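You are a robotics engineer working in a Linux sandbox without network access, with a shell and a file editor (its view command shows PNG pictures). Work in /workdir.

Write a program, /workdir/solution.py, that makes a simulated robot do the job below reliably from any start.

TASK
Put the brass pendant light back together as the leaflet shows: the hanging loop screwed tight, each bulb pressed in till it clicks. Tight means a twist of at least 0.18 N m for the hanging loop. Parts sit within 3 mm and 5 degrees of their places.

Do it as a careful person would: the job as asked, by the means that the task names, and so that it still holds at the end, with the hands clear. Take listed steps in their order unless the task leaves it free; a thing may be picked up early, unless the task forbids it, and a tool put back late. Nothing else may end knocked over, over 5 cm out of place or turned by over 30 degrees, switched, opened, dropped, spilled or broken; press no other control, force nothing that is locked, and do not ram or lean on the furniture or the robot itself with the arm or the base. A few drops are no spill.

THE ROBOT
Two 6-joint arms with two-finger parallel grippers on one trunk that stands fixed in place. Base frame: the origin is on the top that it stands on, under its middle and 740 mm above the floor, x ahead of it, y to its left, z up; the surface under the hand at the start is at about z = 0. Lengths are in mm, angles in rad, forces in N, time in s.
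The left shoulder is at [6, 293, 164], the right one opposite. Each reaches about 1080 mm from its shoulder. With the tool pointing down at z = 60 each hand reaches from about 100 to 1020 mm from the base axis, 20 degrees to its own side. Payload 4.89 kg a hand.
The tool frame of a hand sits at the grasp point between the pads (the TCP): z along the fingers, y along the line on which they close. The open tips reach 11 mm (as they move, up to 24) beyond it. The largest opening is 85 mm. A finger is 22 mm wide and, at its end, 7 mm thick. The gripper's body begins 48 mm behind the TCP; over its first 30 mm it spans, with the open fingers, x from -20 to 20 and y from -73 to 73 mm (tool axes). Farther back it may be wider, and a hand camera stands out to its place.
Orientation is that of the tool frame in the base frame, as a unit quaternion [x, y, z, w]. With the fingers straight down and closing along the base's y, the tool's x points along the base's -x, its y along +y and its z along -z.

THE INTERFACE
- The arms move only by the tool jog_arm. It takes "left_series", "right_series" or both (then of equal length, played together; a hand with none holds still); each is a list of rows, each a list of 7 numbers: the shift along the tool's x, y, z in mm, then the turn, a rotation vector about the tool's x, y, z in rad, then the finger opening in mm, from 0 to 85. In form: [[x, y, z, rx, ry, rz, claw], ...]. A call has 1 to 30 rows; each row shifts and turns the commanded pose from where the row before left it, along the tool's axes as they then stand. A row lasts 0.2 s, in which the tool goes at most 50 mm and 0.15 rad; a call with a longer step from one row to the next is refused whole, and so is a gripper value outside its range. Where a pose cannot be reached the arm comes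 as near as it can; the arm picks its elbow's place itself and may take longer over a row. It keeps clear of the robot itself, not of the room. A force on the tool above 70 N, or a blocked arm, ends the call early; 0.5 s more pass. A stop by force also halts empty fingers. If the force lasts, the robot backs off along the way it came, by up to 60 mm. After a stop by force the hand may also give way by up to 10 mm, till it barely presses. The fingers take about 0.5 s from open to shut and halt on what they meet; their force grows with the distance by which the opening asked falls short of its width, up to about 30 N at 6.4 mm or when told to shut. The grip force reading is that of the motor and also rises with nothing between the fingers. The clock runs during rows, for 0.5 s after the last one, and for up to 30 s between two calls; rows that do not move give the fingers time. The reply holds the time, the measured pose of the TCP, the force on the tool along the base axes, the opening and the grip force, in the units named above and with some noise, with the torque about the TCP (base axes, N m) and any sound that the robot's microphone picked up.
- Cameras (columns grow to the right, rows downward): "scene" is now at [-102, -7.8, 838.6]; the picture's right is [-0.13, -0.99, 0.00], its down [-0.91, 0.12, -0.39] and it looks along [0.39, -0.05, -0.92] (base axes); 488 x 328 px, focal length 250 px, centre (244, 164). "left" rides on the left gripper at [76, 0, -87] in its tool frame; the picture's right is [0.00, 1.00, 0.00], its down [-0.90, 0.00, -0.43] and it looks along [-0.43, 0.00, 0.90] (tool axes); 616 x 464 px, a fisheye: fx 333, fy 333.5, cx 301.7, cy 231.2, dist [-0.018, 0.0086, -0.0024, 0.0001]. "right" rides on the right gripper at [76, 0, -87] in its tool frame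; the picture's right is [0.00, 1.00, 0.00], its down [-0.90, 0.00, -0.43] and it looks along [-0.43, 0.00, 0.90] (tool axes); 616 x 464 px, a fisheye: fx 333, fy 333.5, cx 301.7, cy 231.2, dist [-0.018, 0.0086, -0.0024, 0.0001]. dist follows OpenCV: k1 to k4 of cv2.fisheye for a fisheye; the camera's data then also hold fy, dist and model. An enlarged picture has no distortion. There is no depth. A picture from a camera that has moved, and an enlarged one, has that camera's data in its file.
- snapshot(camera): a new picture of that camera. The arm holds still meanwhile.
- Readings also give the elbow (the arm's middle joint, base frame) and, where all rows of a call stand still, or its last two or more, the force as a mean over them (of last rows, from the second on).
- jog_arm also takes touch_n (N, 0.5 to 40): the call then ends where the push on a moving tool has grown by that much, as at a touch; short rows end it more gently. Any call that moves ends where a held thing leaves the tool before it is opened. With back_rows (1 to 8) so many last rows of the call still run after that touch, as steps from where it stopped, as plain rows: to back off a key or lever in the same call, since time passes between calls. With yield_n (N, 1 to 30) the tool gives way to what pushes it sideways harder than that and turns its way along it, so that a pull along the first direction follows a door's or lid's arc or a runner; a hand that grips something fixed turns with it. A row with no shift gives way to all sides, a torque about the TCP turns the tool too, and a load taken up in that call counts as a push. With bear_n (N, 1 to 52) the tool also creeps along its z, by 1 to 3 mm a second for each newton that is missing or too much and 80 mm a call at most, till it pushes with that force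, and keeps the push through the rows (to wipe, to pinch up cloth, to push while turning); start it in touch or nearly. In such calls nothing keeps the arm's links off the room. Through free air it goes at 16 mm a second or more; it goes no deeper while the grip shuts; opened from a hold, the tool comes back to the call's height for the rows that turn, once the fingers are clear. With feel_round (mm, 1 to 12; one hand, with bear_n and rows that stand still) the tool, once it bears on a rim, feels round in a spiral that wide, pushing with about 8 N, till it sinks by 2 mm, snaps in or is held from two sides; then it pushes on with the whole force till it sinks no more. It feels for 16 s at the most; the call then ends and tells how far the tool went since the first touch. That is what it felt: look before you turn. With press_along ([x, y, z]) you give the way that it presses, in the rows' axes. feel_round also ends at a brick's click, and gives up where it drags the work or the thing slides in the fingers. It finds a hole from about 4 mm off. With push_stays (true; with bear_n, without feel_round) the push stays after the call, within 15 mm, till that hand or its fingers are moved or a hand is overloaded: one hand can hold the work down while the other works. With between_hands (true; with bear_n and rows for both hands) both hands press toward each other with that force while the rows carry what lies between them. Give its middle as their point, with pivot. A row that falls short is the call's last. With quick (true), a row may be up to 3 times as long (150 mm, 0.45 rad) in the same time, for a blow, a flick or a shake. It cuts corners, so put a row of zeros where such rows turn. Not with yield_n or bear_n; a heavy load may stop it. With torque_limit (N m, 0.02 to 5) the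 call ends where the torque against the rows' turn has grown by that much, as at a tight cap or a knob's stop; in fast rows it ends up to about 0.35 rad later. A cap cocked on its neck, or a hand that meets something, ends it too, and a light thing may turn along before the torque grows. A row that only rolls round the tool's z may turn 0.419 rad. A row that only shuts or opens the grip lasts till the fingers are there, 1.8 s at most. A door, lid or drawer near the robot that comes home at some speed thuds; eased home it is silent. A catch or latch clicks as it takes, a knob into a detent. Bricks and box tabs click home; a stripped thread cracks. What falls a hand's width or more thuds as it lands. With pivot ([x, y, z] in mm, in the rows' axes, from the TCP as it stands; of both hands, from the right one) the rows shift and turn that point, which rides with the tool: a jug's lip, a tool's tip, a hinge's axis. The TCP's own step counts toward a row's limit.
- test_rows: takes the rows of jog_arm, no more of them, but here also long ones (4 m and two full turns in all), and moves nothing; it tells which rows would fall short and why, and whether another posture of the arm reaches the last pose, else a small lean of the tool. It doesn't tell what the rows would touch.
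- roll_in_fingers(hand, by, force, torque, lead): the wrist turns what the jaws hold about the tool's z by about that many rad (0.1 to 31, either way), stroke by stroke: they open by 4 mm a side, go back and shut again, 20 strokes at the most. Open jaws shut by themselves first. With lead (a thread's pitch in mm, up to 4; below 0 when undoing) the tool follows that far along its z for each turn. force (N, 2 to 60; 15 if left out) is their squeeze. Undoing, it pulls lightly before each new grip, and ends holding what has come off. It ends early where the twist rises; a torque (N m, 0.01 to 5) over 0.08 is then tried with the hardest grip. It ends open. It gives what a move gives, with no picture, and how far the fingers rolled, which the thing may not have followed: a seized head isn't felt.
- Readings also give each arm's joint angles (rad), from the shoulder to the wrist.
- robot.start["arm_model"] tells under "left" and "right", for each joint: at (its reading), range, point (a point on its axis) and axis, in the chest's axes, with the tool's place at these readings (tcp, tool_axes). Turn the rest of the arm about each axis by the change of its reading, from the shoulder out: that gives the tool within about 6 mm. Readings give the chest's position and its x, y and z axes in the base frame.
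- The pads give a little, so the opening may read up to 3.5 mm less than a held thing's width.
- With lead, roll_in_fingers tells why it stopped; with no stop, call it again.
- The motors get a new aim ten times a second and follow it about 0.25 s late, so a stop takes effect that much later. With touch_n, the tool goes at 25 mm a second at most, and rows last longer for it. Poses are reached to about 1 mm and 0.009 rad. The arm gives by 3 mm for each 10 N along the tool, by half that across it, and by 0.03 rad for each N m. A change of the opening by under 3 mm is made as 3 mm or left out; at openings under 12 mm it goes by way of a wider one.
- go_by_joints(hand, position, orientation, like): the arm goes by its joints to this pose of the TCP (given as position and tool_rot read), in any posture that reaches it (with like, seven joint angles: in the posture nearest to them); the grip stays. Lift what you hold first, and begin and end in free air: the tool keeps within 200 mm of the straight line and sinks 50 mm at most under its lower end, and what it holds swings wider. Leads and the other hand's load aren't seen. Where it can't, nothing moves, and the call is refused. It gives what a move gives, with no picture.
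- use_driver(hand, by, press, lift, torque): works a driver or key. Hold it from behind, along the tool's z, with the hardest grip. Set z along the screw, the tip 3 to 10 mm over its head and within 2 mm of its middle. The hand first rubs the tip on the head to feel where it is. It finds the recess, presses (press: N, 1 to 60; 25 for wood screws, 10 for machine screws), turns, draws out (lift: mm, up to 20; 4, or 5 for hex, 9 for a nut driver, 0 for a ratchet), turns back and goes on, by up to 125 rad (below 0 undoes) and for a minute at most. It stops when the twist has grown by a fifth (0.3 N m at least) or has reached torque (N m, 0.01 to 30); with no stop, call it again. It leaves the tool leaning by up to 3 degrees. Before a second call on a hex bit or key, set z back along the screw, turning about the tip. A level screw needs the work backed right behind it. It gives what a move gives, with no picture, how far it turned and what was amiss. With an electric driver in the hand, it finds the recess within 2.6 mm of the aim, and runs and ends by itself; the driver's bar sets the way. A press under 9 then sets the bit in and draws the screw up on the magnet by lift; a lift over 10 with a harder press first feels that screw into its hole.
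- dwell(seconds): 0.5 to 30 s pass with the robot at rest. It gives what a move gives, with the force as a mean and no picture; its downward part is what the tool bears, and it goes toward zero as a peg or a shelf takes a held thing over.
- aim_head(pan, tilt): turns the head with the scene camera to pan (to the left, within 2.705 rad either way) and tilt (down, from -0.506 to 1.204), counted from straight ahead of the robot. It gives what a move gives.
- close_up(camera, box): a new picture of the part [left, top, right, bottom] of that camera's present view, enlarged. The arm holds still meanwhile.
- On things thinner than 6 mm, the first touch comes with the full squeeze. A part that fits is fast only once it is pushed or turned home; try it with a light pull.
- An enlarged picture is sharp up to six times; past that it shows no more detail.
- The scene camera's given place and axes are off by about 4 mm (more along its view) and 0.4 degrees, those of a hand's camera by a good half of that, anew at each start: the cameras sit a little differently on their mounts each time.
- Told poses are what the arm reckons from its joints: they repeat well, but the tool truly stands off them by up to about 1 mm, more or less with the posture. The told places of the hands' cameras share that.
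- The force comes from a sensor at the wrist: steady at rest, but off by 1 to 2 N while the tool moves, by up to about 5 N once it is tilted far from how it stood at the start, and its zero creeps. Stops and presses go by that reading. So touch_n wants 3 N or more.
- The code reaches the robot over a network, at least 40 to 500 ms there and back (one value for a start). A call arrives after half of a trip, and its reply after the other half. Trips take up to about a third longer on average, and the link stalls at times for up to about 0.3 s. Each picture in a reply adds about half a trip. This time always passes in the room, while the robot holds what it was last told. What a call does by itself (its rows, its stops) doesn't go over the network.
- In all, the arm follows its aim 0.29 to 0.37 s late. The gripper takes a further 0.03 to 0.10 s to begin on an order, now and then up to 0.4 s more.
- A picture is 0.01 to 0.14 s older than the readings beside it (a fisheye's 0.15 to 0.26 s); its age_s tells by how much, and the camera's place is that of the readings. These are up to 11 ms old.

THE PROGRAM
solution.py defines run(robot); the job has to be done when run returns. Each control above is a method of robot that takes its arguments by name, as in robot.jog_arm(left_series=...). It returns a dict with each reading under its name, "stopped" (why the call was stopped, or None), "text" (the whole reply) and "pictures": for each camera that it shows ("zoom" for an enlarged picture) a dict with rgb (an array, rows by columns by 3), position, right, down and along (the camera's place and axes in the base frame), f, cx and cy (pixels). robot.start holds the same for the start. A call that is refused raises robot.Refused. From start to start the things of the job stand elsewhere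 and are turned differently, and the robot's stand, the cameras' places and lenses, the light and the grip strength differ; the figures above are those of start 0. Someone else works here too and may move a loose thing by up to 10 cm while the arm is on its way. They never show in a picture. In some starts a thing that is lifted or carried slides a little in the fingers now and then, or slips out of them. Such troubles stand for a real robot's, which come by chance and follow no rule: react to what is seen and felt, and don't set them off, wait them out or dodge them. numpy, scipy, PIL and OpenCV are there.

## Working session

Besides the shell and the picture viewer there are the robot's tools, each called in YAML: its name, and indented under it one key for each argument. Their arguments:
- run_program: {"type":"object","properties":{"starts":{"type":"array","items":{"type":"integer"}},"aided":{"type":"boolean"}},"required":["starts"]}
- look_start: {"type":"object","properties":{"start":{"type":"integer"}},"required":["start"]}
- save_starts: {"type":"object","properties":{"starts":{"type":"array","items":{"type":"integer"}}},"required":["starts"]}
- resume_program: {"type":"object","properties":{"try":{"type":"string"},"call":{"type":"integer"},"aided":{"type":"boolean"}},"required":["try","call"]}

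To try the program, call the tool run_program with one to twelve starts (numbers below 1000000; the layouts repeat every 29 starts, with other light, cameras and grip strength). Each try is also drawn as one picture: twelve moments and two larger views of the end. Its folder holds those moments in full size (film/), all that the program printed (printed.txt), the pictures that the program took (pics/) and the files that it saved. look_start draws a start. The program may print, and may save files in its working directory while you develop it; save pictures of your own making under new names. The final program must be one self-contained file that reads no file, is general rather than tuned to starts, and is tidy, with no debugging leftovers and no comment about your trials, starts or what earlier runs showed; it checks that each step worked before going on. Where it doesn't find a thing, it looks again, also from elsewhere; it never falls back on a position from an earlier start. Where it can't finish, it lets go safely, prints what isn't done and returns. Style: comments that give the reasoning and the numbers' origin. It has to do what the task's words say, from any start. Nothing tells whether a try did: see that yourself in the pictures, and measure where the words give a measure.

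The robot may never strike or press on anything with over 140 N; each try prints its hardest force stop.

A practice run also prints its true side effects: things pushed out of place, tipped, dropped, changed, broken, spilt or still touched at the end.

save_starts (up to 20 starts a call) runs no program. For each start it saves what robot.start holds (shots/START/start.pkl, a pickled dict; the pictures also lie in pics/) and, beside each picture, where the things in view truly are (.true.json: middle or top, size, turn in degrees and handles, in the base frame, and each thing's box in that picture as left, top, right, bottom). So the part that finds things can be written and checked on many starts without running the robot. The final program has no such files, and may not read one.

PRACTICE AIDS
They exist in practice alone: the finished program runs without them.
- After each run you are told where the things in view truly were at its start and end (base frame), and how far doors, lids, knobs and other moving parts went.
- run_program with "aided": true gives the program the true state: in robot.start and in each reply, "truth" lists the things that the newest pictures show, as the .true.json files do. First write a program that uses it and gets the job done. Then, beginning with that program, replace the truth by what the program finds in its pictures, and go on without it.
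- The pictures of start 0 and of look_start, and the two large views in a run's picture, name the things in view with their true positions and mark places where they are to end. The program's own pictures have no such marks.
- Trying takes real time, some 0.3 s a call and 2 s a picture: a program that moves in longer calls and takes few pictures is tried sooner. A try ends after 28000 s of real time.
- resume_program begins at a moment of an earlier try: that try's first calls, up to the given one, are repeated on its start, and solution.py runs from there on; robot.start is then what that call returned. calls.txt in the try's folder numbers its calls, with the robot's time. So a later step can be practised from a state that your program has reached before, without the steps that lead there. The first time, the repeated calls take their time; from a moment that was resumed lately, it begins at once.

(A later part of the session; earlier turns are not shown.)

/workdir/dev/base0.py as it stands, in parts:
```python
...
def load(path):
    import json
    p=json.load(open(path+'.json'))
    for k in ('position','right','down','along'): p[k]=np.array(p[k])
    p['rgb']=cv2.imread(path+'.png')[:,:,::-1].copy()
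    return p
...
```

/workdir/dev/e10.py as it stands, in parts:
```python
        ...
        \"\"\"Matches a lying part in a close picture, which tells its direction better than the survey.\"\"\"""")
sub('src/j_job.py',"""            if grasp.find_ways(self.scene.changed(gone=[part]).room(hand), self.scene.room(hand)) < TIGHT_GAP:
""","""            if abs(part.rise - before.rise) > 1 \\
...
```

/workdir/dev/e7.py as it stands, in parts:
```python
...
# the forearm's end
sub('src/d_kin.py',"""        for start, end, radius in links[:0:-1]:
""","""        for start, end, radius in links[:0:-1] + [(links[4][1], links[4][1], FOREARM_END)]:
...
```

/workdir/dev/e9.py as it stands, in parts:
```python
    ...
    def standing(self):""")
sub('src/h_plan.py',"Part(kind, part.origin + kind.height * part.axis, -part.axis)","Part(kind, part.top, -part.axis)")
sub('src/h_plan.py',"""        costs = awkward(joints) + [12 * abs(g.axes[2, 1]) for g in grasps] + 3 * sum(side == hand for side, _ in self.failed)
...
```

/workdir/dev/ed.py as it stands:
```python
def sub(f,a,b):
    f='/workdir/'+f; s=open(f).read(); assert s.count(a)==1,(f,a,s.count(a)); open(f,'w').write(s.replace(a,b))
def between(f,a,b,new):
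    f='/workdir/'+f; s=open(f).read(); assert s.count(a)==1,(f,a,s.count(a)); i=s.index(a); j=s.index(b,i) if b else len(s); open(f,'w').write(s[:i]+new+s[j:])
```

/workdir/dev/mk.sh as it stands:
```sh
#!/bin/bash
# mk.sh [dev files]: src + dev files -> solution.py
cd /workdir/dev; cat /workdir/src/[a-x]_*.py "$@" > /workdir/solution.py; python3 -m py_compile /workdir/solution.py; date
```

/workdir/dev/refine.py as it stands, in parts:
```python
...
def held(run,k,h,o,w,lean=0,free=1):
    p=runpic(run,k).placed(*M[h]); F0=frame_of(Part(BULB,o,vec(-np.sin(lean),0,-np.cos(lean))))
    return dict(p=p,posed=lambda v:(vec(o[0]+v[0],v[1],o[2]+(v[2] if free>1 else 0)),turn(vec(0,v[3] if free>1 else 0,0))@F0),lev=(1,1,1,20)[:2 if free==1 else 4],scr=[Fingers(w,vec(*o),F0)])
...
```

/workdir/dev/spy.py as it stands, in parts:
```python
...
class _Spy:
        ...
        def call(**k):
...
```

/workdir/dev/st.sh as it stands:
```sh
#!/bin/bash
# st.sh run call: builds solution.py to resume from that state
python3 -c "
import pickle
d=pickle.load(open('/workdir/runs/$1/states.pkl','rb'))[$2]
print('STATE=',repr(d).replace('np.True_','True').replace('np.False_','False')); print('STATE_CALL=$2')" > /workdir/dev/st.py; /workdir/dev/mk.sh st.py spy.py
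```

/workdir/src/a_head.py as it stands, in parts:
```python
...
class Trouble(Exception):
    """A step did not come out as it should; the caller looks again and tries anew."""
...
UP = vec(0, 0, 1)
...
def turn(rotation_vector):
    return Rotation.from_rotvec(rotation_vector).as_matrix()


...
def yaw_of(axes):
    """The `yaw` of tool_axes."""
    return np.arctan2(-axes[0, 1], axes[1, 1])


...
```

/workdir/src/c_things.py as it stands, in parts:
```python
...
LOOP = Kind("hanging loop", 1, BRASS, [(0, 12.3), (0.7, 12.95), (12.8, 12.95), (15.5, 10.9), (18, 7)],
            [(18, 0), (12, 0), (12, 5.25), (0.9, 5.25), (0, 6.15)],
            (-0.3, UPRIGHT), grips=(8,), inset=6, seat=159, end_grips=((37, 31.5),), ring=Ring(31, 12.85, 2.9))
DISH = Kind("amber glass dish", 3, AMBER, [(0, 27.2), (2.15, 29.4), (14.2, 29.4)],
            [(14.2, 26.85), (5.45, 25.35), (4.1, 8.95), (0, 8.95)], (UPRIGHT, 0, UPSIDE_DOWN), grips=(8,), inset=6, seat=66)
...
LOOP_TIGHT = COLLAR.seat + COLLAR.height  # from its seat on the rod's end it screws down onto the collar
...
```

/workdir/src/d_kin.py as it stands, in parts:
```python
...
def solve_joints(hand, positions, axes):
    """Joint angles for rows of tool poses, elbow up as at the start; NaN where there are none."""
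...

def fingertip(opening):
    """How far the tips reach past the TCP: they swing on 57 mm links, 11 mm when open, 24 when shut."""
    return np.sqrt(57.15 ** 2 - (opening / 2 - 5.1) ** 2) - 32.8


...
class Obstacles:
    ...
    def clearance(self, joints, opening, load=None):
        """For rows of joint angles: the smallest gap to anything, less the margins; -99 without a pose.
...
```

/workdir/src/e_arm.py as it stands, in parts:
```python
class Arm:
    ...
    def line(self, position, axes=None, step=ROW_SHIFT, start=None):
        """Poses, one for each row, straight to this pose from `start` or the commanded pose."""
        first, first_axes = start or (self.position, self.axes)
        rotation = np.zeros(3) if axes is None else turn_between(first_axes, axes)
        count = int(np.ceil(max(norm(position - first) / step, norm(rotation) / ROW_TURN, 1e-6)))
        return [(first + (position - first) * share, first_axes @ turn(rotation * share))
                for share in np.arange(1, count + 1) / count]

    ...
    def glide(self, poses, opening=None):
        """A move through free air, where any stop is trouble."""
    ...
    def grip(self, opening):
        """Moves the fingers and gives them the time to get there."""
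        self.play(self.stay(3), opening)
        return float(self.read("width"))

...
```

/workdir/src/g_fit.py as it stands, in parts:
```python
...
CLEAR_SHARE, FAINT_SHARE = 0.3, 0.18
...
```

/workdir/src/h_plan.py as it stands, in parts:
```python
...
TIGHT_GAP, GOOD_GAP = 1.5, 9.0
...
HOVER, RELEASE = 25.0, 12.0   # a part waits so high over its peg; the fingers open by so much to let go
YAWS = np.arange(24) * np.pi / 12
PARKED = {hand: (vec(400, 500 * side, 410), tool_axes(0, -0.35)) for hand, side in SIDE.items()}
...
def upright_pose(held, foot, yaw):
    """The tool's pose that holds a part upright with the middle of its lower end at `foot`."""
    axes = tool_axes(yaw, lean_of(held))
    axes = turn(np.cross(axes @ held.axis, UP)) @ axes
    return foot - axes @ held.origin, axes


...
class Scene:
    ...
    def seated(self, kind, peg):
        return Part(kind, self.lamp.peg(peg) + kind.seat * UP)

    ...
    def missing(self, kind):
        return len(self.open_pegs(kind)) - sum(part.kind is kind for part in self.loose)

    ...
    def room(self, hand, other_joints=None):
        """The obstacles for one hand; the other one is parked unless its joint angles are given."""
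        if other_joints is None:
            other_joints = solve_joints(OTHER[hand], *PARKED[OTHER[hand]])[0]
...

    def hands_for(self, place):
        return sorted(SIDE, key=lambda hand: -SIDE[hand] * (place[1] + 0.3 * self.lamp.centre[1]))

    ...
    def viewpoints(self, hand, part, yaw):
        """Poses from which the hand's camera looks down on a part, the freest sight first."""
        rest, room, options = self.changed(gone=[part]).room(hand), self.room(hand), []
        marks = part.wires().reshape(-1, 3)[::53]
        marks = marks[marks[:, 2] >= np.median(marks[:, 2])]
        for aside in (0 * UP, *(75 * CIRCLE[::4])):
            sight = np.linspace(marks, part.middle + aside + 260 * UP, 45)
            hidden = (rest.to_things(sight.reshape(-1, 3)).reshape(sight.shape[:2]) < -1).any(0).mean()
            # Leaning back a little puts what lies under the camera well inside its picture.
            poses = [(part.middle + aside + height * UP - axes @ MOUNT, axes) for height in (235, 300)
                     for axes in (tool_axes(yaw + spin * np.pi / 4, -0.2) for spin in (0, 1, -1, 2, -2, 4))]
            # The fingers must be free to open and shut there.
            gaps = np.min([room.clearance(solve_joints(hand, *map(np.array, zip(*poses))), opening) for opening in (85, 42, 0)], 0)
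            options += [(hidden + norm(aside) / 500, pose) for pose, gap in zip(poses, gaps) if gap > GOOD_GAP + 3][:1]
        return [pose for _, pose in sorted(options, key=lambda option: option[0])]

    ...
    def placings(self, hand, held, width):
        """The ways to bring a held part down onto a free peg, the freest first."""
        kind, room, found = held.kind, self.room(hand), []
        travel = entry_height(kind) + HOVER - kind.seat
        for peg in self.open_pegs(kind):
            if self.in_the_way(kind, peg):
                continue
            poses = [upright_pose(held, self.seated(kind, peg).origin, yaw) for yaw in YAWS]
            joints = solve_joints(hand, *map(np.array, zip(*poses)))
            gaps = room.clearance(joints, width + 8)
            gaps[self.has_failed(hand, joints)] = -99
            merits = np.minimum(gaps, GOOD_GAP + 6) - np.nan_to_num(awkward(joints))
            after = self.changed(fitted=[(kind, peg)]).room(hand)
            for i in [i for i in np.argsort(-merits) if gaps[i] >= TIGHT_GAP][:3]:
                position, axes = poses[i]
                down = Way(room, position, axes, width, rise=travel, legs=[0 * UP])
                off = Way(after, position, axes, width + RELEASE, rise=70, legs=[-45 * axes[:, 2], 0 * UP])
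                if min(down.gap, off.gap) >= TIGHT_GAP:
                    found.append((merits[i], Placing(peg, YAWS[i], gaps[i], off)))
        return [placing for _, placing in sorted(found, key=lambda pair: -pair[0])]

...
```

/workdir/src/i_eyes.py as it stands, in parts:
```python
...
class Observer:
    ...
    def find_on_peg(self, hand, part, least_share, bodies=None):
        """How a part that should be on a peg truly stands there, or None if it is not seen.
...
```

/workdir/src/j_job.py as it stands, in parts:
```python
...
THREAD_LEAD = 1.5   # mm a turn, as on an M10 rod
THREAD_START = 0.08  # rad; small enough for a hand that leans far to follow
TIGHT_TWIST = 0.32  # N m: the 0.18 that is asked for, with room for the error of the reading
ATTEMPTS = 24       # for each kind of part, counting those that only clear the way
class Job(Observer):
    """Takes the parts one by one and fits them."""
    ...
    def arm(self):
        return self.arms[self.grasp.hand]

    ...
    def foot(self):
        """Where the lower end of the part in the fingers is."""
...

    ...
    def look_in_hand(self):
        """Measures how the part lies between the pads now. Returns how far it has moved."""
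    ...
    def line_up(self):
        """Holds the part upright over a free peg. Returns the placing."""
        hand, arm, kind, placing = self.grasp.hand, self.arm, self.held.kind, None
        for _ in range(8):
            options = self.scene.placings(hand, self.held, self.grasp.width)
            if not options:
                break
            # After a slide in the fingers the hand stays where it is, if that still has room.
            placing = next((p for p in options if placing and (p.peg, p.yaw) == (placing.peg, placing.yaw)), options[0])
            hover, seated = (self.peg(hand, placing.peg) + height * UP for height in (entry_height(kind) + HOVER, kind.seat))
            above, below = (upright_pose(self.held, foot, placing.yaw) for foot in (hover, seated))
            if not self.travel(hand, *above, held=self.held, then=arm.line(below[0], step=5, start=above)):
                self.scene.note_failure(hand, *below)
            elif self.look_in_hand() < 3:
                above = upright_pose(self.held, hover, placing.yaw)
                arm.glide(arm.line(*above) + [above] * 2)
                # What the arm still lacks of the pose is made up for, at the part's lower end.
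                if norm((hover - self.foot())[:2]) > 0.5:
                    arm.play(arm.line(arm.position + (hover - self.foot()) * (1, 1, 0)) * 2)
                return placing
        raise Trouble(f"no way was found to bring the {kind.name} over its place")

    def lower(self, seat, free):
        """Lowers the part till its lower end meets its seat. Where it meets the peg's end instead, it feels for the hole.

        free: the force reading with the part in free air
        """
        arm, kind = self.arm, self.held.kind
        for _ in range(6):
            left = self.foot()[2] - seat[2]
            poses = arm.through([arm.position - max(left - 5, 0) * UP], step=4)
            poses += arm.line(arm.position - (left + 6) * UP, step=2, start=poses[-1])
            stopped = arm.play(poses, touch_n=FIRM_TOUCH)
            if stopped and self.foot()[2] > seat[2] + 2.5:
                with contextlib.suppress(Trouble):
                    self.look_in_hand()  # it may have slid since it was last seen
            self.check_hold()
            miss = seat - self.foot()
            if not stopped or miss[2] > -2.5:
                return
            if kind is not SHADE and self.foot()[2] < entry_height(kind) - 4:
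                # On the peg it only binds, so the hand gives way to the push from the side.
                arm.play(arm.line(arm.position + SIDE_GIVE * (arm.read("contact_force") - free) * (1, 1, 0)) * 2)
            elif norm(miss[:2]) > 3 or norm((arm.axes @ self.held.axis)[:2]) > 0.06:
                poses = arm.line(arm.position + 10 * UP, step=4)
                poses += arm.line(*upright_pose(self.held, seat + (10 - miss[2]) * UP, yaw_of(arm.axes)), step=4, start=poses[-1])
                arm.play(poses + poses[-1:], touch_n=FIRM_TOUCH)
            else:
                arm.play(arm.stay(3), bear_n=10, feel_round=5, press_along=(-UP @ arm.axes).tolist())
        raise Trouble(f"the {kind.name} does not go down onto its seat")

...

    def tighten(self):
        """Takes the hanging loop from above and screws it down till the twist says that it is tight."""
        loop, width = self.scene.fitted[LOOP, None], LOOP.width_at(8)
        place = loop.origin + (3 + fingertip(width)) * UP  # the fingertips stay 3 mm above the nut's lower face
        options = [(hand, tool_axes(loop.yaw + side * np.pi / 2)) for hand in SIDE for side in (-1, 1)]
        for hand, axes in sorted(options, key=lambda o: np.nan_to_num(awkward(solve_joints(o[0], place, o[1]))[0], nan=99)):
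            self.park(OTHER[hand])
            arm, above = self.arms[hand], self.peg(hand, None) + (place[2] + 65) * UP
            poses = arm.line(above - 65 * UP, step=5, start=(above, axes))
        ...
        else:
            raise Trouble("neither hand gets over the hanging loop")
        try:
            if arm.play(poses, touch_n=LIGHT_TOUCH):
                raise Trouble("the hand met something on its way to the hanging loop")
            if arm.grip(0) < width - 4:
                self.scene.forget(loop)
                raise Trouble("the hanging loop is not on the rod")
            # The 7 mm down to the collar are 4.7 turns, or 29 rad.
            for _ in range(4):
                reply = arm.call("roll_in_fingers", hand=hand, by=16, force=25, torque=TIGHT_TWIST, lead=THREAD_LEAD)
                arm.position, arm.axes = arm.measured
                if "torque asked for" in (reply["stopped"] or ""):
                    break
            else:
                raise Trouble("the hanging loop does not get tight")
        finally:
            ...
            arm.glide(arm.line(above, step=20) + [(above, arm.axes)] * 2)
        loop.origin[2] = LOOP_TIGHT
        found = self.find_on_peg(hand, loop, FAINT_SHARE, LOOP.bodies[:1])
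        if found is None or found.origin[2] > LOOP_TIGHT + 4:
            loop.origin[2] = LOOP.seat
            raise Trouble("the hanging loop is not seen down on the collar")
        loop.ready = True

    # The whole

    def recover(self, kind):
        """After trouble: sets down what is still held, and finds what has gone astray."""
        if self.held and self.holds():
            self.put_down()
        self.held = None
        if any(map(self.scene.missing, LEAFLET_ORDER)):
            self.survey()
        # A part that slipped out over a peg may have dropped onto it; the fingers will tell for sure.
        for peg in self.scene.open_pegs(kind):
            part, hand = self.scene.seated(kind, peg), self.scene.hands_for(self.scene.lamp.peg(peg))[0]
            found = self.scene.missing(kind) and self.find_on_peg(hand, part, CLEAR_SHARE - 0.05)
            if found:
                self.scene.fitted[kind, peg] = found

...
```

```bash
cd /workdir; cat src/g_fit.py; grep -n "seat loop" runs/031_*/log.txt runs/029_*/log.txt | cut -c1-150
```

```text
# ----------------------------------------------------------------------------------------------
# Close measurements in enlarged pictures. Each gives its result and the share of the edges found.
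# ----------------------------------------------------------------------------------------------

# A model that lies on its part finds 0.4 to 0.8 of its edges, one beside it about 0.15.
CLEAR_SHARE, FAINT_SHARE = 0.3, 0.18


class Screen:
    """What may hide a part, in the part's own axes. `hiding` gives the distance from points in the picture's frame."""

    def __init__(self, hiding, origin, axes):
        self.hiding, self.origin, self.axes = hiding, origin, axes

    def distance(self, points):
        return self.hiding(self.origin + points.reshape(-1, 3) @ self.axes.T).reshape(points.shape[:-1])


def to_fingers(points, opening):
    """Distance from points in the tool's axes to the fingers, taken as two blocks."""
    x, y, z = points.T
    return np.max([abs(x) - 11.7, abs(abs(y) - opening / 2 - 7) - 7.5, z - fingertip(opening) - 0.7], 0)


def fit_peg(picture, body, foot):
    """Measures the foot point of the rod or of a socket, seen from straight above."""
    values, share = fit_outline(picture, outline_of([body], spacing=1.0), lambda v: (foot + (*v, 0), np.eye(3)), (7, 7), (1, 1))
    return foot + (*values, 0), share


def fit_resting(picture, part, hiding, reach):
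    """Measures a part on the table, where it can only slide and turn about the vertical."""
    kind, frame = part.kind, axes_about(part.axis)
    count = 2 if part.standing and kind is not LOOP else 3

    def posed(values):
        axes = turn(values[2:].sum() * UP) @ frame
        return part.middle + (*values[:2], 0) - axes[:, 2] * kind.height / 2, axes

    outline = outline_of(kind.bodies, [Screen(hiding, part.origin, frame)])
    lever = max(kind.radius, kind.height / 3)
    values, share = fit_outline(picture, outline, posed, vec(reach, reach, reach / lever)[:count], (1, 1, lever)[:count])
    origin, axes = posed(values)
    return Part(kind, origin, axes[:, 2]), share


def fit_held(picture, held, across, opening, downs):
    """Measures a part between the pads, in a picture that is placed in the tool's axes.

    The pads leave it free to slide along x and z and to swing about y. Its weight can only have
    drawn it along `downs`, the ways that were downward since it was last seen. Either is believed
    only if it fits plainly better, since more freedom alone gains up to 0.05 in the share.
    """
    kind = held.kind
    grip = np.clip((vec(0, 0, fingertip(opening) - kind.inset) - held.origin) @ held.axis, 0, kind.height)
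    level = unit(np.cross(across, held.axis))
    frame = np.stack([level, np.cross(held.axis, level), held.axis], 1)

    def fit(guess, reach):
        def posed(values):
            axes = turn(vec(0, values[3:].sum(), 0)) @ frame
            return held.origin + guess + grip * (held.axis - axes[:, 2]) + values[:3], axes

        outline = outline_of(kind.bodies, [Screen(lambda points: to_fingers(points, opening), held.origin + guess, frame)])
        values, share = fit_outline(picture, outline, posed, reach, (1, 1, 1, max(kind.radius, kind.height / 3))[:len(reach)])
        origin, axes = posed(values)
        return Part(kind, origin - (0, values[1], 0), axes[:, 2]), share  # the play along y is only the camera's error

    fits = [(0, fit(0 * UP, (3, 1, 3))), (0.05, fit(0 * UP, (3, 0, 3, 0.3)))]
    fits += [(0.04, fit(length * down, (4, 1, 4))) for down in downs for length in (6, 13, 20)]
    found, share = max(fits, key=lambda pair: pair[1][1] - pair[0])[1]
    if share < CLEAR_SHARE:
        return max((found, share), fit(0 * UP, (12, 0, 12, 0.5)), key=lambda pair: pair[1])
    # Along the line of sight one picture is good to some 1.5 mm only, less than the grasp itself
    # is. That part of a slide is believed as far as the part has plainly slid across the picture.
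    slide = found.origin - held.origin + grip * (found.axis - held.axis)
    sight = unit((held.middle - picture.position) * (1, 0, 1))
    along = slide @ sight
    found.origin -= sight * along / (1 + (max(norm(slide - along * sight), abs(along) / 2) / 2) ** 4)
    return found, share


def fit_seated(picture, part, bodies, hiding):
    """Measures a part on a peg, which may stand from 5 mm below its expected height to 15 mm above."""
    frame, aside = axes_about(part.axis), unit(np.cross(UP, part.origin - picture.position))
    outline, sparse = (outline_of(bodies, [Screen(hiding, part.origin, frame)], spacing) for spacing in (1.5, 4))
    values, share = fit_outline(picture, outline, lambda v: (part.origin + v[0] * aside + (v[1] + 5) * UP, frame), (3, 10), (1, 1))
    fits = [(Part(part.kind, part.origin + (values[1] + 5) * UP, part.axis), share)]
    # Only a shade has the play to lean, with one side of its 49 mm foot up on the dish's 10 mm rim.
    for out in CIRCLE[::3] if part.kind is SHADE and share < 0.45 else ():
        def leaning(values):
            return part.origin + (*values[:2], 5), turn(0.21 * np.cross(UP, out) + values[2] * out) @ frame

        values, found = fit_outline(picture, sparse, leaning, (4, 4, 0.09), (1, 1, 60))
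        if found > max(share + 0.05, CLEAR_SHARE):
            origin, axes = leaning(values)
            fits.append((Part(SHADE, origin, axes[:, 2]), found))
    return max(fits, key=lambda pair: pair[1])


runs/031_start58/log.txt:60: 136  375.3    seat loop [ 0.   0.  -1.8] share 0.55 true-est [-0.6 -0.3  0.6] tilt 0 yaw 159.0
runs/031_start61/log.txt:82: 158  441.3    seat loop [0.  0.  1.5] share 0.43 true-est [-0.1 -0.2  0.6] tilt 0 yaw -50.0
runs/031_start63/log.txt:56: 125  404.4    seat loop [ 0.   0.  -0.5] share 0.39 true-est [-0.7 -0.9  0.6] tilt 0 yaw 24.0
runs/031_start64/log.txt:55: 132  421.0    seat loop [0.  0.  2.2] share 0.38 true-est [-0.9 -0.2  0.6] tilt 0 yaw 140.0
runs/031_start66/log.txt:56: 127  373.8    seat loop [0.  0.  0.2] share 0.53 true-est [-1.1 -0.6  0.6] tilt 0 yaw 122.0
runs/031_start67/log.txt:70: 142  414.6    seat loop [0.  0.  4.2] share 0.26 true-est [ 0.2 -0.7  0.6] tilt 0 yaw 157.0
runs/031_start67/log.txt:79: 199  514.5    seat loop [ 0.   0.  14.3] share 0.20 true-est [-0.3 -0.2 -6.4] tilt 0 yaw 160.0
runs/031_start67/log.txt:80: 202  517.6    seat loop [ 0.   0.  -3.5] share 0.21 true-est [-0.3 -0.2 -6.4] tilt 0 yaw 160.0
runs/031_start67/log.txt:86: 255  610.6    seat loop [0.  0.  8.3] share 0.20 true-est [-0.3 -0.2 -6.4] tilt 0 yaw 160.0
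runs/031_start67/log.txt:87: 258  613.9    seat loop [ 0.   0.  -7.3] share 0.23 true-est [-0.3 -0.2 -6.4] tilt 0 yaw 160.0
runs/031_start67/log.txt:93: 311  704.0    seat loop [ 0.   0.  12.6] share 0.20 true-est [-0.3 -0.2 -6.4] tilt 0 yaw 160.0
runs/031_start67/log.txt:94: 314  707.1    seat loop [ 0.  0. -1.] share 0.19 true-est [-0.3 -0.2 -6.4] tilt 0 yaw 160.0
runs/031_start67/log.txt:100: 367  800.3    seat loop [ 0.   0.  -4.4] share 0.18 true-est [-0.3 -0.2 -6.4] tilt 0 yaw 160.0
runs/031_start67/log.txt:101: 370  803.3    seat loop [ 0.   0.  -3.5] share 0.20 true-est [-0.3 -0.2 -6.4] tilt 0 yaw 160.0
runs/031_start67/log.txt:107: 423  893.1    seat loop [0.  0.  4.7] share 0.18 true-est [-0.3 -0.2 -6.4] tilt 0 yaw 160.0
runs/031_start67/log.txt:108: 426  896.4    seat loop [ 0.   0.  -3.9] share 0.22 true-est [-0.3 -0.2 -6.4] tilt 0 yaw 160.0
runs/031_start67/log.txt:114: 479  987.8    seat loop [0.  0.  9.4] share 0.18 true-est [-0.3 -0.2 -6.4] tilt 0 yaw 160.0
runs/031_start67/log.txt:115: 482  990.9    seat loop [ 0.   0.  -3.5] share 0.22 true-est [-0.3 -0.2 -6.4] tilt 0 yaw 160.0
runs/031_start67/log.txt:121: 535 1084.8    seat loop [ 0.   0.  12.3] share 0.17 true-est [-0.3 -0.2 -6.4] tilt 0 yaw 160.0
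runs/031_start67/log.txt:122: 538 1088.0    seat loop [ 0.   0.  -3.3] share 0.19 true-est [-0.3 -0.2 -6.4] tilt 0 yaw 160.0
runs/031_start67/log.txt:128: 591 1180.0    seat loop [0.  0.  6.6] share 0.18 true-est [-0.3 -0.2 -6.4] tilt 0 yaw 160.0
runs/031_start67/log.txt:129: 594 1183.1    seat loop [ 0.   0.  -3.3] share 0.21 true-est [-0.3 -0.2 -6.4] tilt 0 yaw 160.0
runs/031_start67/log.txt:135: 647 1275.3    seat loop [ 0.   0.  12.7] share 0.20 true-est [-0.3 -0.2 -6.4] tilt 0 yaw 160.0
runs/031_start67/log.txt:136: 650 1278.3    seat loop [ 0.   0.  -3.2] share 0.20 true-est [-0.3 -0.2 -6.4] tilt 0 yaw 160.0
runs/031_start67/log.txt:142: 703 1368.9    seat loop [0.  0.  6.2] share 0.18 true-est [-0.3 -0.2 -6.4] tilt 0 yaw 160.0
runs/031_start67/log.txt:143: 706 1371.9    seat loop [ 0.   0.  -7.3] share 0.24 true-est [-0.3 -0.2 -6.4] tilt 0 yaw 160.0
runs/031_start67/log.txt:149: 759 1460.8    seat loop [ 0.   0.  -4.1] share 0.16 true-est [-0.3 -0.2 -6.4] tilt 0 yaw 160.0
runs/031_start67/log.txt:150: 762 1463.6    seat loop [ 0.   0.  -3.3] share 0.21 true-est [-0.3 -0.2 -6.4] tilt 0 yaw 160.0
runs/031_start67/log.txt:156: 815 1553.0    seat loop [ 0.   0.  11.6] share 0.19 true-est [-0.3 -0.2 -6.4] tilt 0 yaw 160.0
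runs/031_start67/log.txt:157: 818 1556.0    seat loop [ 0.   0.  -2.8] share 0.21 true-est [-0.3 -0.2 -6.4] tilt 0 yaw 160.0
runs/031_start67/log.txt:163: 871 1644.3    seat loop [ 0.   0.  -3.1] share 0.18 true-est [-0.3 -0.2 -6.4] tilt 0 yaw 160.0
runs/031_start67/log.txt:164: 874 1647.3    seat loop [ 0.   0.  -3.8] share 0.22 true-est [-0.3 -0.2 -6.4] tilt 0 yaw 160.0
runs/031_start67/log.txt:170: 927 1732.9    seat loop [0.  0.  6.7] share 0.19 true-est [-0.3 -0.2 -6.4] tilt 0 yaw 160.0
runs/031_start67/log.txt:171: 930 1735.9    seat loop [ 0.   0.  -2.6] share 0.21 true-est [-0.3 -0.2 -6.4] tilt 0 yaw 160.0
runs/031_start67/log.txt:177: 983 1823.7    seat loop [0.  0.  9.5] share 0.18 true-est [-0.3 -0.2 -6.4] tilt 0 yaw 160.0
runs/031_start67/log.txt:178: 986 1826.5    seat loop [ 0.   0.  -3.3] share 0.21 true-est [-0.3 -0.2 -6.4] tilt 0 yaw 160.0
runs/031_start67/log.txt:184:1039 1915.3    seat loop [ 0.   0.  -7.4] share 0.21 true-est [-0.3 -0.2 -6.4] tilt 0 yaw 160.0
runs/031_start67/log.txt:185:1042 1918.3    seat loop [ 0.   0.  -2.2] share 0.21 true-est [-0.3 -0.2 -6.4] tilt 0 yaw 160.0
runs/031_start67/log.txt:191:1095 2005.8    seat loop [ 0.   0.  -2.6] share 0.18 true-est [-0.3 -0.2 -6.4] tilt 0 yaw 160.0
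runs/031_start67/log.txt:192:1098 2008.8    seat loop [ 0.   0.  -2.8] share 0.22 true-est [-0.3 -0.2 -6.4] tilt 0 yaw 160.0
runs/031_start67/log.txt:198:1151 2100.0    seat loop [ 0.   0.  -5.2] share 0.19 true-est [-0.3 -0.2 -6.4] tilt 0 yaw 160.0
runs/031_start67/log.txt:199:1154 2103.1    seat loop [ 0.   0.  -2.8] share 0.21 true-est [-0.3 -0.2 -6.4] tilt 0 yaw 160.0
runs/031_start67/log.txt:205:1207 2189.7    seat loop [0. 0. 9.] share 0.18 true-est [-0.3 -0.2 -6.4] tilt 0 yaw 160.0
runs/031_start67/log.txt:206:1210 2192.7    seat loop [ 0.   0.  -3.1] share 0.21 true-est [-0.3 -0.2 -6.4] tilt 0 yaw 160.0
runs/031_start67/log.txt:212:1263 2282.1    seat loop [ 0.  0. -7.] share 0.17 true-est [-0.3 -0.2 -6.4] tilt 0 yaw 160.0
runs/031_start67/log.txt:213:1266 2285.2    seat loop [ 0.   0.  -7.3] share 0.25 true-est [-0.3 -0.2 -6.4] tilt 0 yaw 160.0
runs/031_start67/log.txt:219:1319 2373.9    seat loop [ 0.   0.  16.9] share 0.18 true-est [-0.3 -0.2 -6.4] tilt 0 yaw 160.0
runs/031_start67/log.txt:220:1322 2377.0    seat loop [ 0.   0.  -3.7] share 0.20 true-est [-0.3 -0.2 -6.4] tilt 0 yaw 160.0
runs/031_start69/log.txt:69: 150  416.1    seat loop [0.  0.  2.1] share 0.36 true-est [-0.6 -0.3  0.6] tilt 0 yaw 157.0
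runs/031_start70/log.txt:67: 145  394.1    seat loop [ 0.   0.  -0.9] share 0.34 true-est [-0.2 -0.4  0.6] tilt 0 yaw 56.0
runs/031_start71/log.txt:94: 175  560.0    seat loop [0.  0.  1.6] share 0.40 true-est [ 0.3 -0.1  0.6] tilt 0 yaw 159.0
runs/031_start75/log.txt:67: 158  450.1    seat loop [ 0.   0.  -0.7] share 0.47 true-est [-1.  -0.3  0.6] tilt 0 yaw 36.0
runs/031_start76/log.txt:69: 149  464.7    seat loop [ 0.   0.  -0.8] share 0.44 true-est [-0.2  0.5  0.6] tilt 0 yaw 174.0
runs/031_start77/log.txt:88: 173  463.1    seat loop [0.  0.  1.1] share 0.45 true-est [-0.2 -0.4  0.6] tilt 0 yaw 113.0
runs/029_start33/log.txt:77: 166  474.4    seat loop -0.4 share 0.37 true-est [-1.  -0.4  0.6] tilt 0 yaw 50.0
runs/029_start36/log.txt:64: 147  403.5    seat loop 0.3 share 0.42 true-est [-0.1 -0.2  0.6] tilt 0 yaw 40.0
runs/029_start39/log.txt:109: 148  472.5    seat loop 2.8 share 0.35 true-est [-0.4 -0.3  0.6] tilt 0 yaw 126.0
runs/029_start43/log.txt:77: 167  451.1    seat loop 2.0 share 0.35 true-est [-0.4 -0.8  0.6] tilt 0 yaw 136.0
runs/029_start54/log.txt:52: 126  345.5    seat loop -0.9 share 0.53 true-est [-0.2  0.   0.6] tilt 0 yaw -71.0
runs/029_start59/log.txt:77: 167  468.1    seat loop 1.0 share 0.43 true-est [-1.1 -0.5  0.6] tilt 0 yaw 10.0
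```

```bash
cp -r /workdir/src /tmp/src_bak6; cd /workdir/dev; cat > e1.py <<'E'
from ed import *
f='src/j_job.py'
sub(f,'''            elif self.look_in_hand() < 3:
                above = upright_pose(self.held, hover, placing.yaw)
''','''            elif self.look_in_hand() < 3 and self.scene.has_room(hand, *upright_pose(self.held, seated, placing.yaw), self.grasp.width):
                above = upright_pose(self.held, hover, placing.yaw)
''')
sub('src/h_plan.py','''    def hands_for(self, place):''','''    def has_room(self, hand, position, axes, opening):
        return self.room(hand).clearance(solve_joints(hand, position, axes), opening)[0] >= TIGHT_GAP

    def hands_for(self, place):''')
between(f,'''            # The 7 mm down to the collar are 4.7 turns''','''    # The whole
''','''            self.screw_down(arm, loop)
        finally:
            arm.grip(50)
            arm.glide(arm.line(above, step=20) + [(above, arm.axes)] * 2)
        # A twist that rose more than a turn early may be a jam. Then a picture has to show the nut down.
        if loop.origin[2] > LOOP_TIGHT + THREAD_LEAD:
            found = self.find_on_peg(hand, loop, CLEAR_SHARE, LOOP.bodies[:1])
            if found is None or found.origin[2] > LOOP_TIGHT + 3:
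                raise Trouble("the hanging loop jams above the collar")
        loop.ready = True

''')
sub(f,'''    def tighten(self):''','''    def screw_down(self, arm, loop):
        """Rolls the loop in the fingers till it is tight, and reckons its height from the turns: 4.7 bring it down."""
        rolled = 0.0
        for _ in range(4):
            reply = arm.call("roll_in_fingers", hand=arm.hand, by=16, force=25, torque=TIGHT_TWIST, lead=THREAD_LEAD)
            arm.position, arm.axes = arm.measured
            rolled += float(re.search(r"fingers rolled: (-?[\\d.]+)", reply["text"])[1])
            if "torque asked for" in (reply["stopped"] or ""):
                loop.origin[2] = max(loop.origin[2] - THREAD_LEAD * rolled / (2 * np.pi), LOOP_TIGHT)
                return
        raise Trouble("the hanging loop does not get tight")

    def tighten(self):''')
sub(f,'''        # A part that slipped out over a peg may have dropped onto it; the fingers will tell for sure.
''','''        # A part that slipped out over a peg may have dropped onto it; the fingers will tell for sure.
        # They alone are asked about the loop, as brass on brass shows poorly.
''')
sub(f,'''self.scene.missing(kind) and self.find_on_peg(hand, part, CLEAR_SHARE - 0.05)''','''self.scene.missing(kind) and (part if kind is LOOP else self.find_on_peg(hand, part, CLEAR_SHARE - 0.05))''')
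E
python3 e1.py; cat ed.py; sed -n '/def screw_down/,/def recover/p' ../src/j_job.py
```

```text
def sub(f,a,b):
    f='/workdir/'+f; s=open(f).read(); assert s.count(a)==1,(f,a,s.count(a)); open(f,'w').write(s.replace(a,b))
def between(f,a,b,new):
    f='/workdir/'+f; s=open(f).read(); assert s.count(a)==1,(f,a,s.count(a)); i=s.index(a); j=s.index(b,i) if b else len(s); open(f,'w').write(s[:i]+new+s[j:])
    def screw_down(self, arm, loop):
        """Rolls the loop in the fingers till it is tight, and reckons its height from the turns: 4.7 bring it down."""
        rolled = 0.0
        for _ in range(4):
            reply = arm.call("roll_in_fingers", hand=arm.hand, by=16, force=25, torque=TIGHT_TWIST, lead=THREAD_LEAD)
            arm.position, arm.axes = arm.measured
            rolled += float(re.search(r"fingers rolled: (-?[\d.]+)", reply["text"])[1])
            if "torque asked for" in (reply["stopped"] or ""):
                loop.origin[2] = max(loop.origin[2] - THREAD_LEAD * rolled / (2 * np.pi), LOOP_TIGHT)
                return
        raise Trouble("the hanging loop does not get tight")

    def tighten(self):
        """Takes the hanging loop from above and screws it down till the twist says that it is tight."""
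        loop, width = self.scene.fitted[LOOP, None], LOOP.width_at(8)
        place = loop.origin + (3 + fingertip(width)) * UP  # the fingertips stay 3 mm above the nut's lower face
        options = [(hand, tool_axes(loop.yaw + side * np.pi / 2)) for hand in SIDE for side in (-1, 1)]
        for hand, axes in sorted(options, key=lambda o: np.nan_to_num(awkward(solve_joints(o[0], place, o[1]))[0], nan=99)):
            self.park(OTHER[hand])
            arm, above = self.arms[hand], self.peg(hand, None) + (place[2] + 65) * UP
            poses = arm.line(above - 65 * UP, step=5, start=(above, axes))
            if self.travel(hand, above, axes, 50, then=poses):
                break
        else:
            raise Trouble("neither hand gets over the hanging loop")
        try:
            if arm.play(poses, touch_n=LIGHT_TOUCH):
                raise Trouble("the hand met something on its way to the hanging loop")
            if arm.grip(0) < width - 4:
                self.scene.forget(loop)
                raise Trouble("the hanging loop is not on the rod")
            self.screw_down(arm, loop)
        finally:
            arm.grip(50)
            arm.glide(arm.line(above, step=20) + [(above, arm.axes)] * 2)
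        # A twist that rose more than a turn early may be a jam. Then a picture has to show the nut down.
        if loop.origin[2] > LOOP_TIGHT + THREAD_LEAD:
            found = self.find_on_peg(hand, loop, CLEAR_SHARE, LOOP.bodies[:1])
            if found is None or found.origin[2] > LOOP_TIGHT + 3:
                raise Trouble("the hanging loop jams above the collar")
        loop.ready = True

    # The whole

    def recover(self, kind):
```

```bash
cd /workdir/dev; python3 - <<'E'
from ed import *
sub('src/h_plan.py','''opening)[0] >= TIGHT_GAP

    def hands_for''','''opening)[0] > 0

    def hands_for''')
E
grep -n -E "STEP|plan loop|held loop" ../runs/031_start63/log.txt | head -12 | cut -c1-200
cat > x_cock.py <<'E'
_lu=Job.line_up
def _lu2(s):
    r=_lu(s)
    if s.held.kind is LOOP and not _S.get('cocked'):
        _S['cocked']=1
        arm=s.arm; foot=s.foot(); R=turn(np.radians(9)*arm.axes[:,1])
        arm.glide(arm.line(foot+R@(arm.position-foot),R@arm.axes)*2)
        s.held.axis=UP@arm.axes
    return r
Job.line_up=_lu2
_st=Job.step
def _st2(s,k):
    if k is DISH: raise KeyboardInterrupt
    return _st(s,k)
Job.step=_st2
_r0=_run
def experiment(robot):
    try: _r0(robot)
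    except KeyboardInterrupt: pass
E
python3 - <<'E'
import pickle
print(sorted(pickle.load(open('/workdir/runs/031_start63/states.pkl','rb'))))
E
```

```text
11:  48   85.8 STEP column
25:  70  142.9 STEP collar
39:  92  196.7 STEP loop
40:  92  196.7   plan loop at [155.6 -79.9   9.2] right fit lean -107 tilt 8 w 26 gap 6.3 merit 15.1 (1s)
47: 107  237.6    held loop moved [0.1 0.  0.1] lean -107.1 (0.0) share 0.52 true-est [ 0.1 -0.1  1.6] tilt 0 yaw -144.0
52: 115  258.0 STEP loop
57: 125  404.4 STEP dish
70: 158  459.0 STEP dish
83: 180  512.2 STEP dish
96: 200  558.8 STEP dish
110: 225  613.4 STEP sleeve
123: 247  671.3 STEP sleeve
[48, 70, 92, 115, 125, 158, 180, 200, 225, 247, 269, 289, 312, 340, 364, 385, 407]
```

```bash
cd /workdir/dev; ./st.sh 031_start63 92; ./mk.sh st.py spy.py x_cock.py
```

```text
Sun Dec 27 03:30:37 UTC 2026
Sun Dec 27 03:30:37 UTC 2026
```

resume_program:
  try: "031_start63"
  call: 92
  aided: true

```text
start 63: the program ran to its end; ended at 454 s after 61 calls; force stops 1, the hardest at 70 N; side effects: none; picture: runs/032_start63/film.png
truly, at the start (base frame, mm): amber glass dish middle [79.0, 117.0, 7.0], turned 115.0 degrees; candle sleeve middle [406.0, -72.0, 22.0], turned -41.0 degrees; frosted glass shade middle [449.0, -150.0, 50.0], turned 65.0 degrees; amber glass dish middle [331.0, 206.0, 7.0], turned 112.0 degrees; candle sleeve middle [250.0, 326.0, 22.0], turned 72.0 degrees; frosted glass shade middle [260.0, -169.0, 50.0], turned -104.0 degrees; amber glass dish middle [138.0, 275.0, 7.0], turned 80.0 degrees; candle sleeve middle [228.0, 235.0, 22.0], turned -153.0 degrees; frosted glass shade middle [267.0, -333.0, 50.0], turned 60.0 degrees; blue glass column middle [295.0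, 38.0, 35.0], turned -63.0 degrees; brass collar middle [464.0, -50.0, 10.0], turned -152.0 degrees; candle bulb middle [341.0, -168.0, 10.0], turned -139.0 degrees; candle bulb middle [39.0, -253.0, 10.0], turned 167.0 degrees; candle bulb middle [594.0, -298.0, 10.0], turned 141.0 degrees; hanging loop middle [155.0, -82.0, 9.0], turned 71.0 degrees; leaflet middle [487.0, 275.0, 133.0], turned -90.0 degrees
truly, at the end (base frame, mm): amber glass dish middle [79.0, 117.0, 7.0], turned 115.0 degrees; candle sleeve middle [406.0, -72.0, 22.0], turned -41.0 degrees; frosted glass shade middle [449.0, -150.0, 50.0], turned 65.0 degrees; amber glass dish middle [331.0, 206.0, 7.0], turned 112.0 degrees; candle sleeve middle [250.0, 326.0, 22.0], turned 72.0 degrees; frosted glass shade middle [260.0, -169.0, 50.0], turned -104.0 degrees; amber glass dish middle [138.0, 275.0, 7.0], turned 80.0 degrees; candle sleeve middle [228.0, 235.0, 22.0], turned -153.0 degrees; frosted glass shade middle [267.0, -333.0, 50.0], turned 60.0 degrees; blue glass column middle [251.0, -80.0, 97.0], turned -78.0 degrees; brass collar middle [249.0, -80.0, 142.0], turned -170.0 degrees; candle bulb middle [341.0, -168.0, 10.0], turned -139.0 degrees; candle bulb middle [39.0, -253.0, 10.0], turned 167.0 degrees; candle bulb middle [594.0, -298.0, 10.0], turned 141.0 degrees; hanging loop middle [250.0, -80.0, 176.0], turned 33.0 degrees; bulb rack middle [180.0, -335.0, 7.0], turned -90.0 degrees
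Trying again: no blue glass column was found.
Trying again: no brass collar was found.
Trying again: the right hand was stopped in row 2 (right hand): the arm was blocked (hand on something outside); the commanded pose is now the measured one.
```

```bash
cd /workdir; cut -c1-330 runs/032_start63/log.txt | tail -40
```

```text
 122  266.7       jog_ r {} at [264.6 -91.8 164.5] F [ 2.  -0.8 -1.5] w 26.1 |  ['hardest press of base, trunk or arm so far: 79 N', 'stops so far: 3']
 122  266.7   holds_fast False [ 0.   1.1 -0.4]
 123  268.3       jog_ r {} at [262.8 -88.5 164.2] F [ 1.6 -1.8 -1.4] w 26.1 |  ['hardest press of base, trunk or arm so far: 79 N', 'stops so far: 3']
 124  270.4       jog_ r {'touch_n': 12.0} at [261.5 -91.3 157.9] F [-0.1 -0.9 -7.5] w 26.1 | stopped in row 6 (right hand): the force on the tool passed its limit at 70 N (the reading ['the right wrist leant on something, up to 120 N', 'hardest press of base, trunk or arm so far: 87 N', 'stops so far: 4, the hardest at 70 N']
 125  271.6       jog_ r {} at [261.1 -91.3 159.3] F [ 1.7 -1.3 -1.4] w 26.1 | stopped in row 3 (right hand): the arm was blocked; the commanded pose is now the measured ['the right wrist leant on something, up to 30 N', 'hardest press of base, trunk or arm so far: 87 N', 'stops so far: 5, the hardest at 70 N']
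 126  273.4       jog_ r {} at [261.3 -91.2 161.3] F [ 1.6 -0.7 -1.4] w 26.1 |  ['the right wrist leant on something, up to 6 N', 'hardest press of base, trunk or arm so far: 87 N', 'stops so far: 5, the hardest at 70 N']
 127  275.1       jog_ r {} at [261.3 -91.3 161.8] F [ 1.7 -1.  -1.1] w 26.1 |  ['hardest press of base, trunk or arm so far: 87 N', 'stops so far: 5, the hardest at 70 N']
 128  276.9       jog_ r {} at [261.4 -91.  163.8] F [ 2.  -1.4 -1.5] w 26.1 |  ['hardest press of base, trunk or arm so far: 87 N', 'stops so far: 5, the hardest at 70 N']
 129  278.6       jog_ r {} at [261.5 -91.3 165.3] F [ 1.7 -1.1 -1.9] w 26.1 |  ['hardest press of base, trunk or arm so far: 87 N', 'stops so far: 5, the hardest at 70 N']
 129  278.6   holds_fast False [-0.3  0.8 -0.8]
 130  280.2       jog_ r {} at [260.3 -88.9 164. ] F [ 2.2 -1.1 -1.7] w 26.1 |  ['hardest press of base, trunk or arm so far: 87 N', 'stops so far: 5, the hardest at 70 N']
 131  282.2       jog_ r {'touch_n': 12.0} at [260.2 -89.7 158.7] F [ 1.2 -3.5 -0.5] w 25.7 | stopped in row 6 (right hand): TOUCH; the  ['the right wrist leant on something, up to 75 N', 'hardest press of base, trunk or arm so far: 87 N', 'stops so far: 5, the hardest at 70 N']
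 132  284.0       jog_ r {} at [259.3 -90.5 158.7] F [ 3.3 -5.5  8.2] w 25.7 |  ['the right wrist leant on something, up to 5 N', 'hardest press of base, trunk or arm so far: 87 N', 'stops so far: 5, the hardest at 70 N']
 133  285.7       jog_ r {} at [259.3 -90.6 158.8] F [ 1.9 -5.2  1.1] w 25.7 |  ['hardest press of base, trunk or arm so far: 87 N', 'stops so far: 5, the hardest at 70 N']
 134  287.5       jog_ r {} at [259.4 -90.6 159.1] F [ 1.5 -5.2 -2.1] w 25.7 |  ['hardest press of base, trunk or arm so far: 87 N', 'stops so far: 5, the hardest at 70 N']
 135  289.3       jog_ r {} at [259.4 -89.5 161.3] F [ 2.3 -1.3 -1.7] w 25.7 |  ['hardest press of base, trunk or arm so far: 87 N', 'stops so far: 5, the hardest at 70 N']
 136  291.0       jog_ r {} at [259.4 -89.5 163.4] F [ 2.  -1.6 -1.7] w 25.7 |  ['hardest press of base, trunk or arm so far: 87 N', 'stops so far: 5, the hardest at 70 N']
 136  291.0   holds_fast False [ 0.   0.3 -0.6]
 137  292.6       jog_ r {} at [258.4 -90.5 164.1] F [ 1.7 -1.  -1.9] w 25.7 |  ['hardest press of base, trunk or arm so far: 87 N', 'stops so far: 5, the hardest at 70 N']
 138  294.5       jog_ r {'touch_n': 12.0} at [259.5 -89.6 158.9] F [ 5.5 -0.2  1.2] w 25.7 | stopped in row 5 (right hand): TOUCH; the  ['hardest press of base, trunk or arm so far: 87 N', 'stops so far: 5, the hardest at 70 N']
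 139  296.3       jog_ r {} at [258.7 -90.4 158.9] F [10.1  3.2  5.2] w 25.7 |  ['hardest press of base, trunk or arm so far: 87 N', 'stops so far: 5, the hardest at 70 N']
 140  298.0       jog_ r {} at [258.7 -90.4 158.9] F [10.   4.   1.6] w 25.7 |  ['hardest press of base, trunk or arm so far: 87 N', 'stops so far: 5, the hardest at 70 N']
 141  299.8       jog_ r {} at [258.7 -90.4 159. ] F [ 8.7  4.2 -6. ] w 25.7 |  ['hardest press of base, trunk or arm so far: 87 N', 'stops so far: 5, the hardest at 70 N']
 141  299.8   holds_fast True [ 6.7  6.1 -4.9]
 142  301.0       jog_ r {} at [258.7 -90.4 159. ] F [9.9 3.8 1.4] w 25.7 |  ['hardest press of base, trunk or arm so far: 87 N', 'stops so far: 5, the hardest at 70 N']
 143  303.6       jog_ r {} at [258.8 -90.4 158.9] F [ 2.1 -1.3 -0.5] w 38.2 |  ['hardest press of base, trunk or arm so far: 87 N', 'stops so far: 5, the hardest at 70 N']
 144  304.8       jog_ r {} at [260.3 -93.1 159.3] F [ 1.5 -1.1 -0.8] w 38.2 | stopped in row 2 (right hand): the arm was blocked (hand on something outside); the comman ['the right wrist leant on something, up to 43 N', 'hardest press of base, trunk or arm so far: 87 N', 'stops so far: 6, the hardest at 70 N']
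 144  304.8 TROUBLE in step : the right hand was stopped in row 2 (right hand): the arm was blocked (hand on something outside); the commanded pose is now the measured one
 144  304.8 RECOVER
 144  304.8 STEP loop
 146  312.3       jog_ r {} at [ 185.7 -124.   177.1] F [-0.9 -0.3  0.3] w 38.2 |  ['hardest press of base, trunk or arm so far: 87 N', 'stops so far: 6, the hardest at 70 N']
 147  316.0       jog_ r {} at [250.2 -79.1 250.7] F [-0.4 -0.1 -0.8] w 50.3 |  ['hardest press of base, trunk or arm so far: 87 N', 'stops so far: 6, the hardest at 70 N']
 148  319.6       jog_ r {'touch_n': 5.0} at [250.8 -78.7 186. ] F [-0.5 -0.5  0.6] w 50.3 |  ['hardest press of base, trunk or arm so far: 87 N', 'stops so far: 6, the hardest at 70 N']
 149  321.6       jog_ r {} at [251.1 -79.2 186.3] F [ 1.4 -2.1  0.8] w 25.7 |  ['hardest press of base, trunk or arm so far: 87 N', 'stops so far: 6, the hardest at 70 N']
 150  386.4       roll r {'by': 16, 'force': 25, 'torque': 0.32, 'lead': 1.5} at [249.6 -80.6 181.9] F [-0.3  0.1 -0.2] w 38.6 |  ['hardest press of base, trunk or arm so far: 87 N', 'stops so far: 6, the hardest at 70 N', 'fingers rolled: 16.005', 'strokes: 7']
 151  450.0       roll r {'by': 16, 'force': 25, 'torque': 0.32, 'lead': 1.5} at [249.4 -79.8 179.3] F [-0.6  0.3 -0.5] w 39.4 | the twist at the wrist rose to the torque asked for ['hardest press of base, trunk or arm so far: 87 N', 'stops so far: 6, the hardest at 70 N', 'fingers rolled: 12.863', 'strokes: 7', 'stopped: the tw
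 152  451.8       jog_ r {} at [249.5 -79.8 179.3] F [-0.6  0.2 -0.2] w 49.9 |  ['hardest press of base, trunk or arm so far: 87 N', 'stops so far: 6, the hardest at 70 N']
 153  454.0       jog_ r {} at [250.4 -79.8 250.7] F [-0.5  0.3 -0.3] w 49.9 |  ['hardest press of base, trunk or arm so far: 87 N', 'stops so far: 6, the hardest at 70 N']
 153  454.0 FINAL [('dish', [79.0, 117.0, 7.0], 0), ('sleeve', [406.0, -72.0, 22.0], 0), ('shade', [449.0, -150.0, 50.0], 0), ('dish', [331.0, 206.0, 7.0], 0), ('sleeve', [250.0, 326.0, 22.0], 0), ('shade', [260.0, -169.0, 50.0], 0), ('dish', [138.0, 275.0, 7.0], 0), ('sleeve', [228.0, 235.0, 22.0], 0), ('shade', [267.0, -333.0,
 153  454.0 END cpu 12
```

```bash
cd /workdir/dev; python3 - <<'E'
from ed import *
f='src/j_job.py'
sub(f,'''THREAD_START = 0.08  # rad; small enough for a hand that leans far to follow
''','')
sub('src/h_plan.py','''YAWS = np.arange(24)''','''THREAD_START = 0.08           # the turn that starts the loop's thread; small enough for a hand that leans far
YAWS = np.arange(24)''')
sub('src/h_plan.py','''            poses = [upright_pose(held, self.seated(kind, peg).origin, yaw) for yaw in YAWS]
            joints = solve_joints(hand, *map(np.array, zip(*poses)))
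            gaps = room.clearance(joints, width + 8)
''','''            poses = [upright_pose(held, self.seated(kind, peg).origin, yaw) for yaw in YAWS]
            joints = solve_poses(hand, poses)
            gaps = room.clearance(joints, width + 8)
            if kind is LOOP:
                turned = [upright_pose(held, self.seated(kind, peg).origin, yaw - THREAD_START) for yaw in YAWS]
                gaps = np.minimum(gaps, room.clearance(solve_poses(hand, turned), width + 8))
''')
sub('src/h_plan.py','''solve_joints(hand, *map(np.array, zip(*poses))), opening)''','''solve_poses(hand, poses), opening)''')
sub('src/d_kin.py','''def fingertip(opening):''','''def solve_poses(hand, poses):
    """The same for a list of (position, axes)."""
    return solve_joints(hand, *map(np.array, zip(*poses)))


def fingertip(opening):''')
sub(f,'''                poses = arm.line(arm.position + 10 * UP, step=4)
                poses += arm.line(*upright_pose(self.held, seat + (10 - miss[2]) * UP, yaw_of(arm.axes)), step=4, start=poses[-1])
''','''                if not self.scene.has_room(arm.hand, *upright_pose(self.held, seat, yaw_of(arm.axes)), self.grasp.width):
                    break
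                poses = arm.line(arm.position + 10 * UP, step=4)
                poses += arm.line(*upright_pose(self.held, seat + (10 - miss[2]) * UP, yaw_of(arm.axes)), step=4, start=poses[-1])
''')
E
cat par.sh; cat p1.py | head -60
```

```text
#!/bin/bash
# par.sh script args...: splits the args over two processes
s=$1; shift; a=(); b=(); i=0; for x in "$@"; do if ((i++%2)); then b+=($x); else a+=($x); fi; done
cd /workdir/dev; timeout 560 python3 $s ${a[@]} > /tmp/o1 2>&1 & timeout 560 python3 $s ${b[@]} > /tmp/o2 2>&1; wait; cat /tmp/o1 /tmp/o2
from lib import *
for s in map(int,sys.argv[1:]):
    sc=truth_scene(s); t=time.time(); o=[]; n=0
    try:
        for kind in LEAFLET_ORDER:
            while sc.open_pegs(kind):
                g,on=sc.next_move(kind); p=g.part; rest=sc.changed(gone=[p]); n+=1
                if n>30: raise Trouble('endless')
                if isinstance(g,Push):
                    q=Part(p.kind,p.origin+g.stroke*.9,p.axis); sc=rest.changed(added=[q]); o.append(f"[{short(kind)}>PUSH {short(p.kind)} {g.hand[0]} {g.stroke[:2].round()} z{g.position[2]:.0f} t{np.degrees(np.arccos(-g.axes[2,2])):.0f} g{g.way_in.gap:.1f} b{g.bite:.0f}]")
                elif on:
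                    pl=rest.placings(g.hand,g.held,g.width)[0]; sc=rest.changed(fitted=[(kind,pl.peg)])
                    if g.merit<15 or g.gap<3.5 or kind is LOOP: o.append(f"{short(kind)}:{g.hand[0]}{np.degrees(lean_of(g.held)):.0f}m{g.merit:.0f}g{g.gap:.0f}p{pl.gap:.0f}")
                else:
                    l=rest.good_laying(g,g.held); sc=rest.changed(added=[l[2]])
                    o.append(f"[{short(kind)}>{short(p.kind)} {g.hand[0]} w{g.width:.0f} t{np.degrees(np.arccos(-g.axes[2,2])):.0f} g{g.gap:.1f} by{norm(l[2].middle-p.middle):.0f}]")
    except Trouble as e: o.append(f'**{e}**')
    print(s,*o,f'{time.time()-t:.0f}s',flush=True)
```

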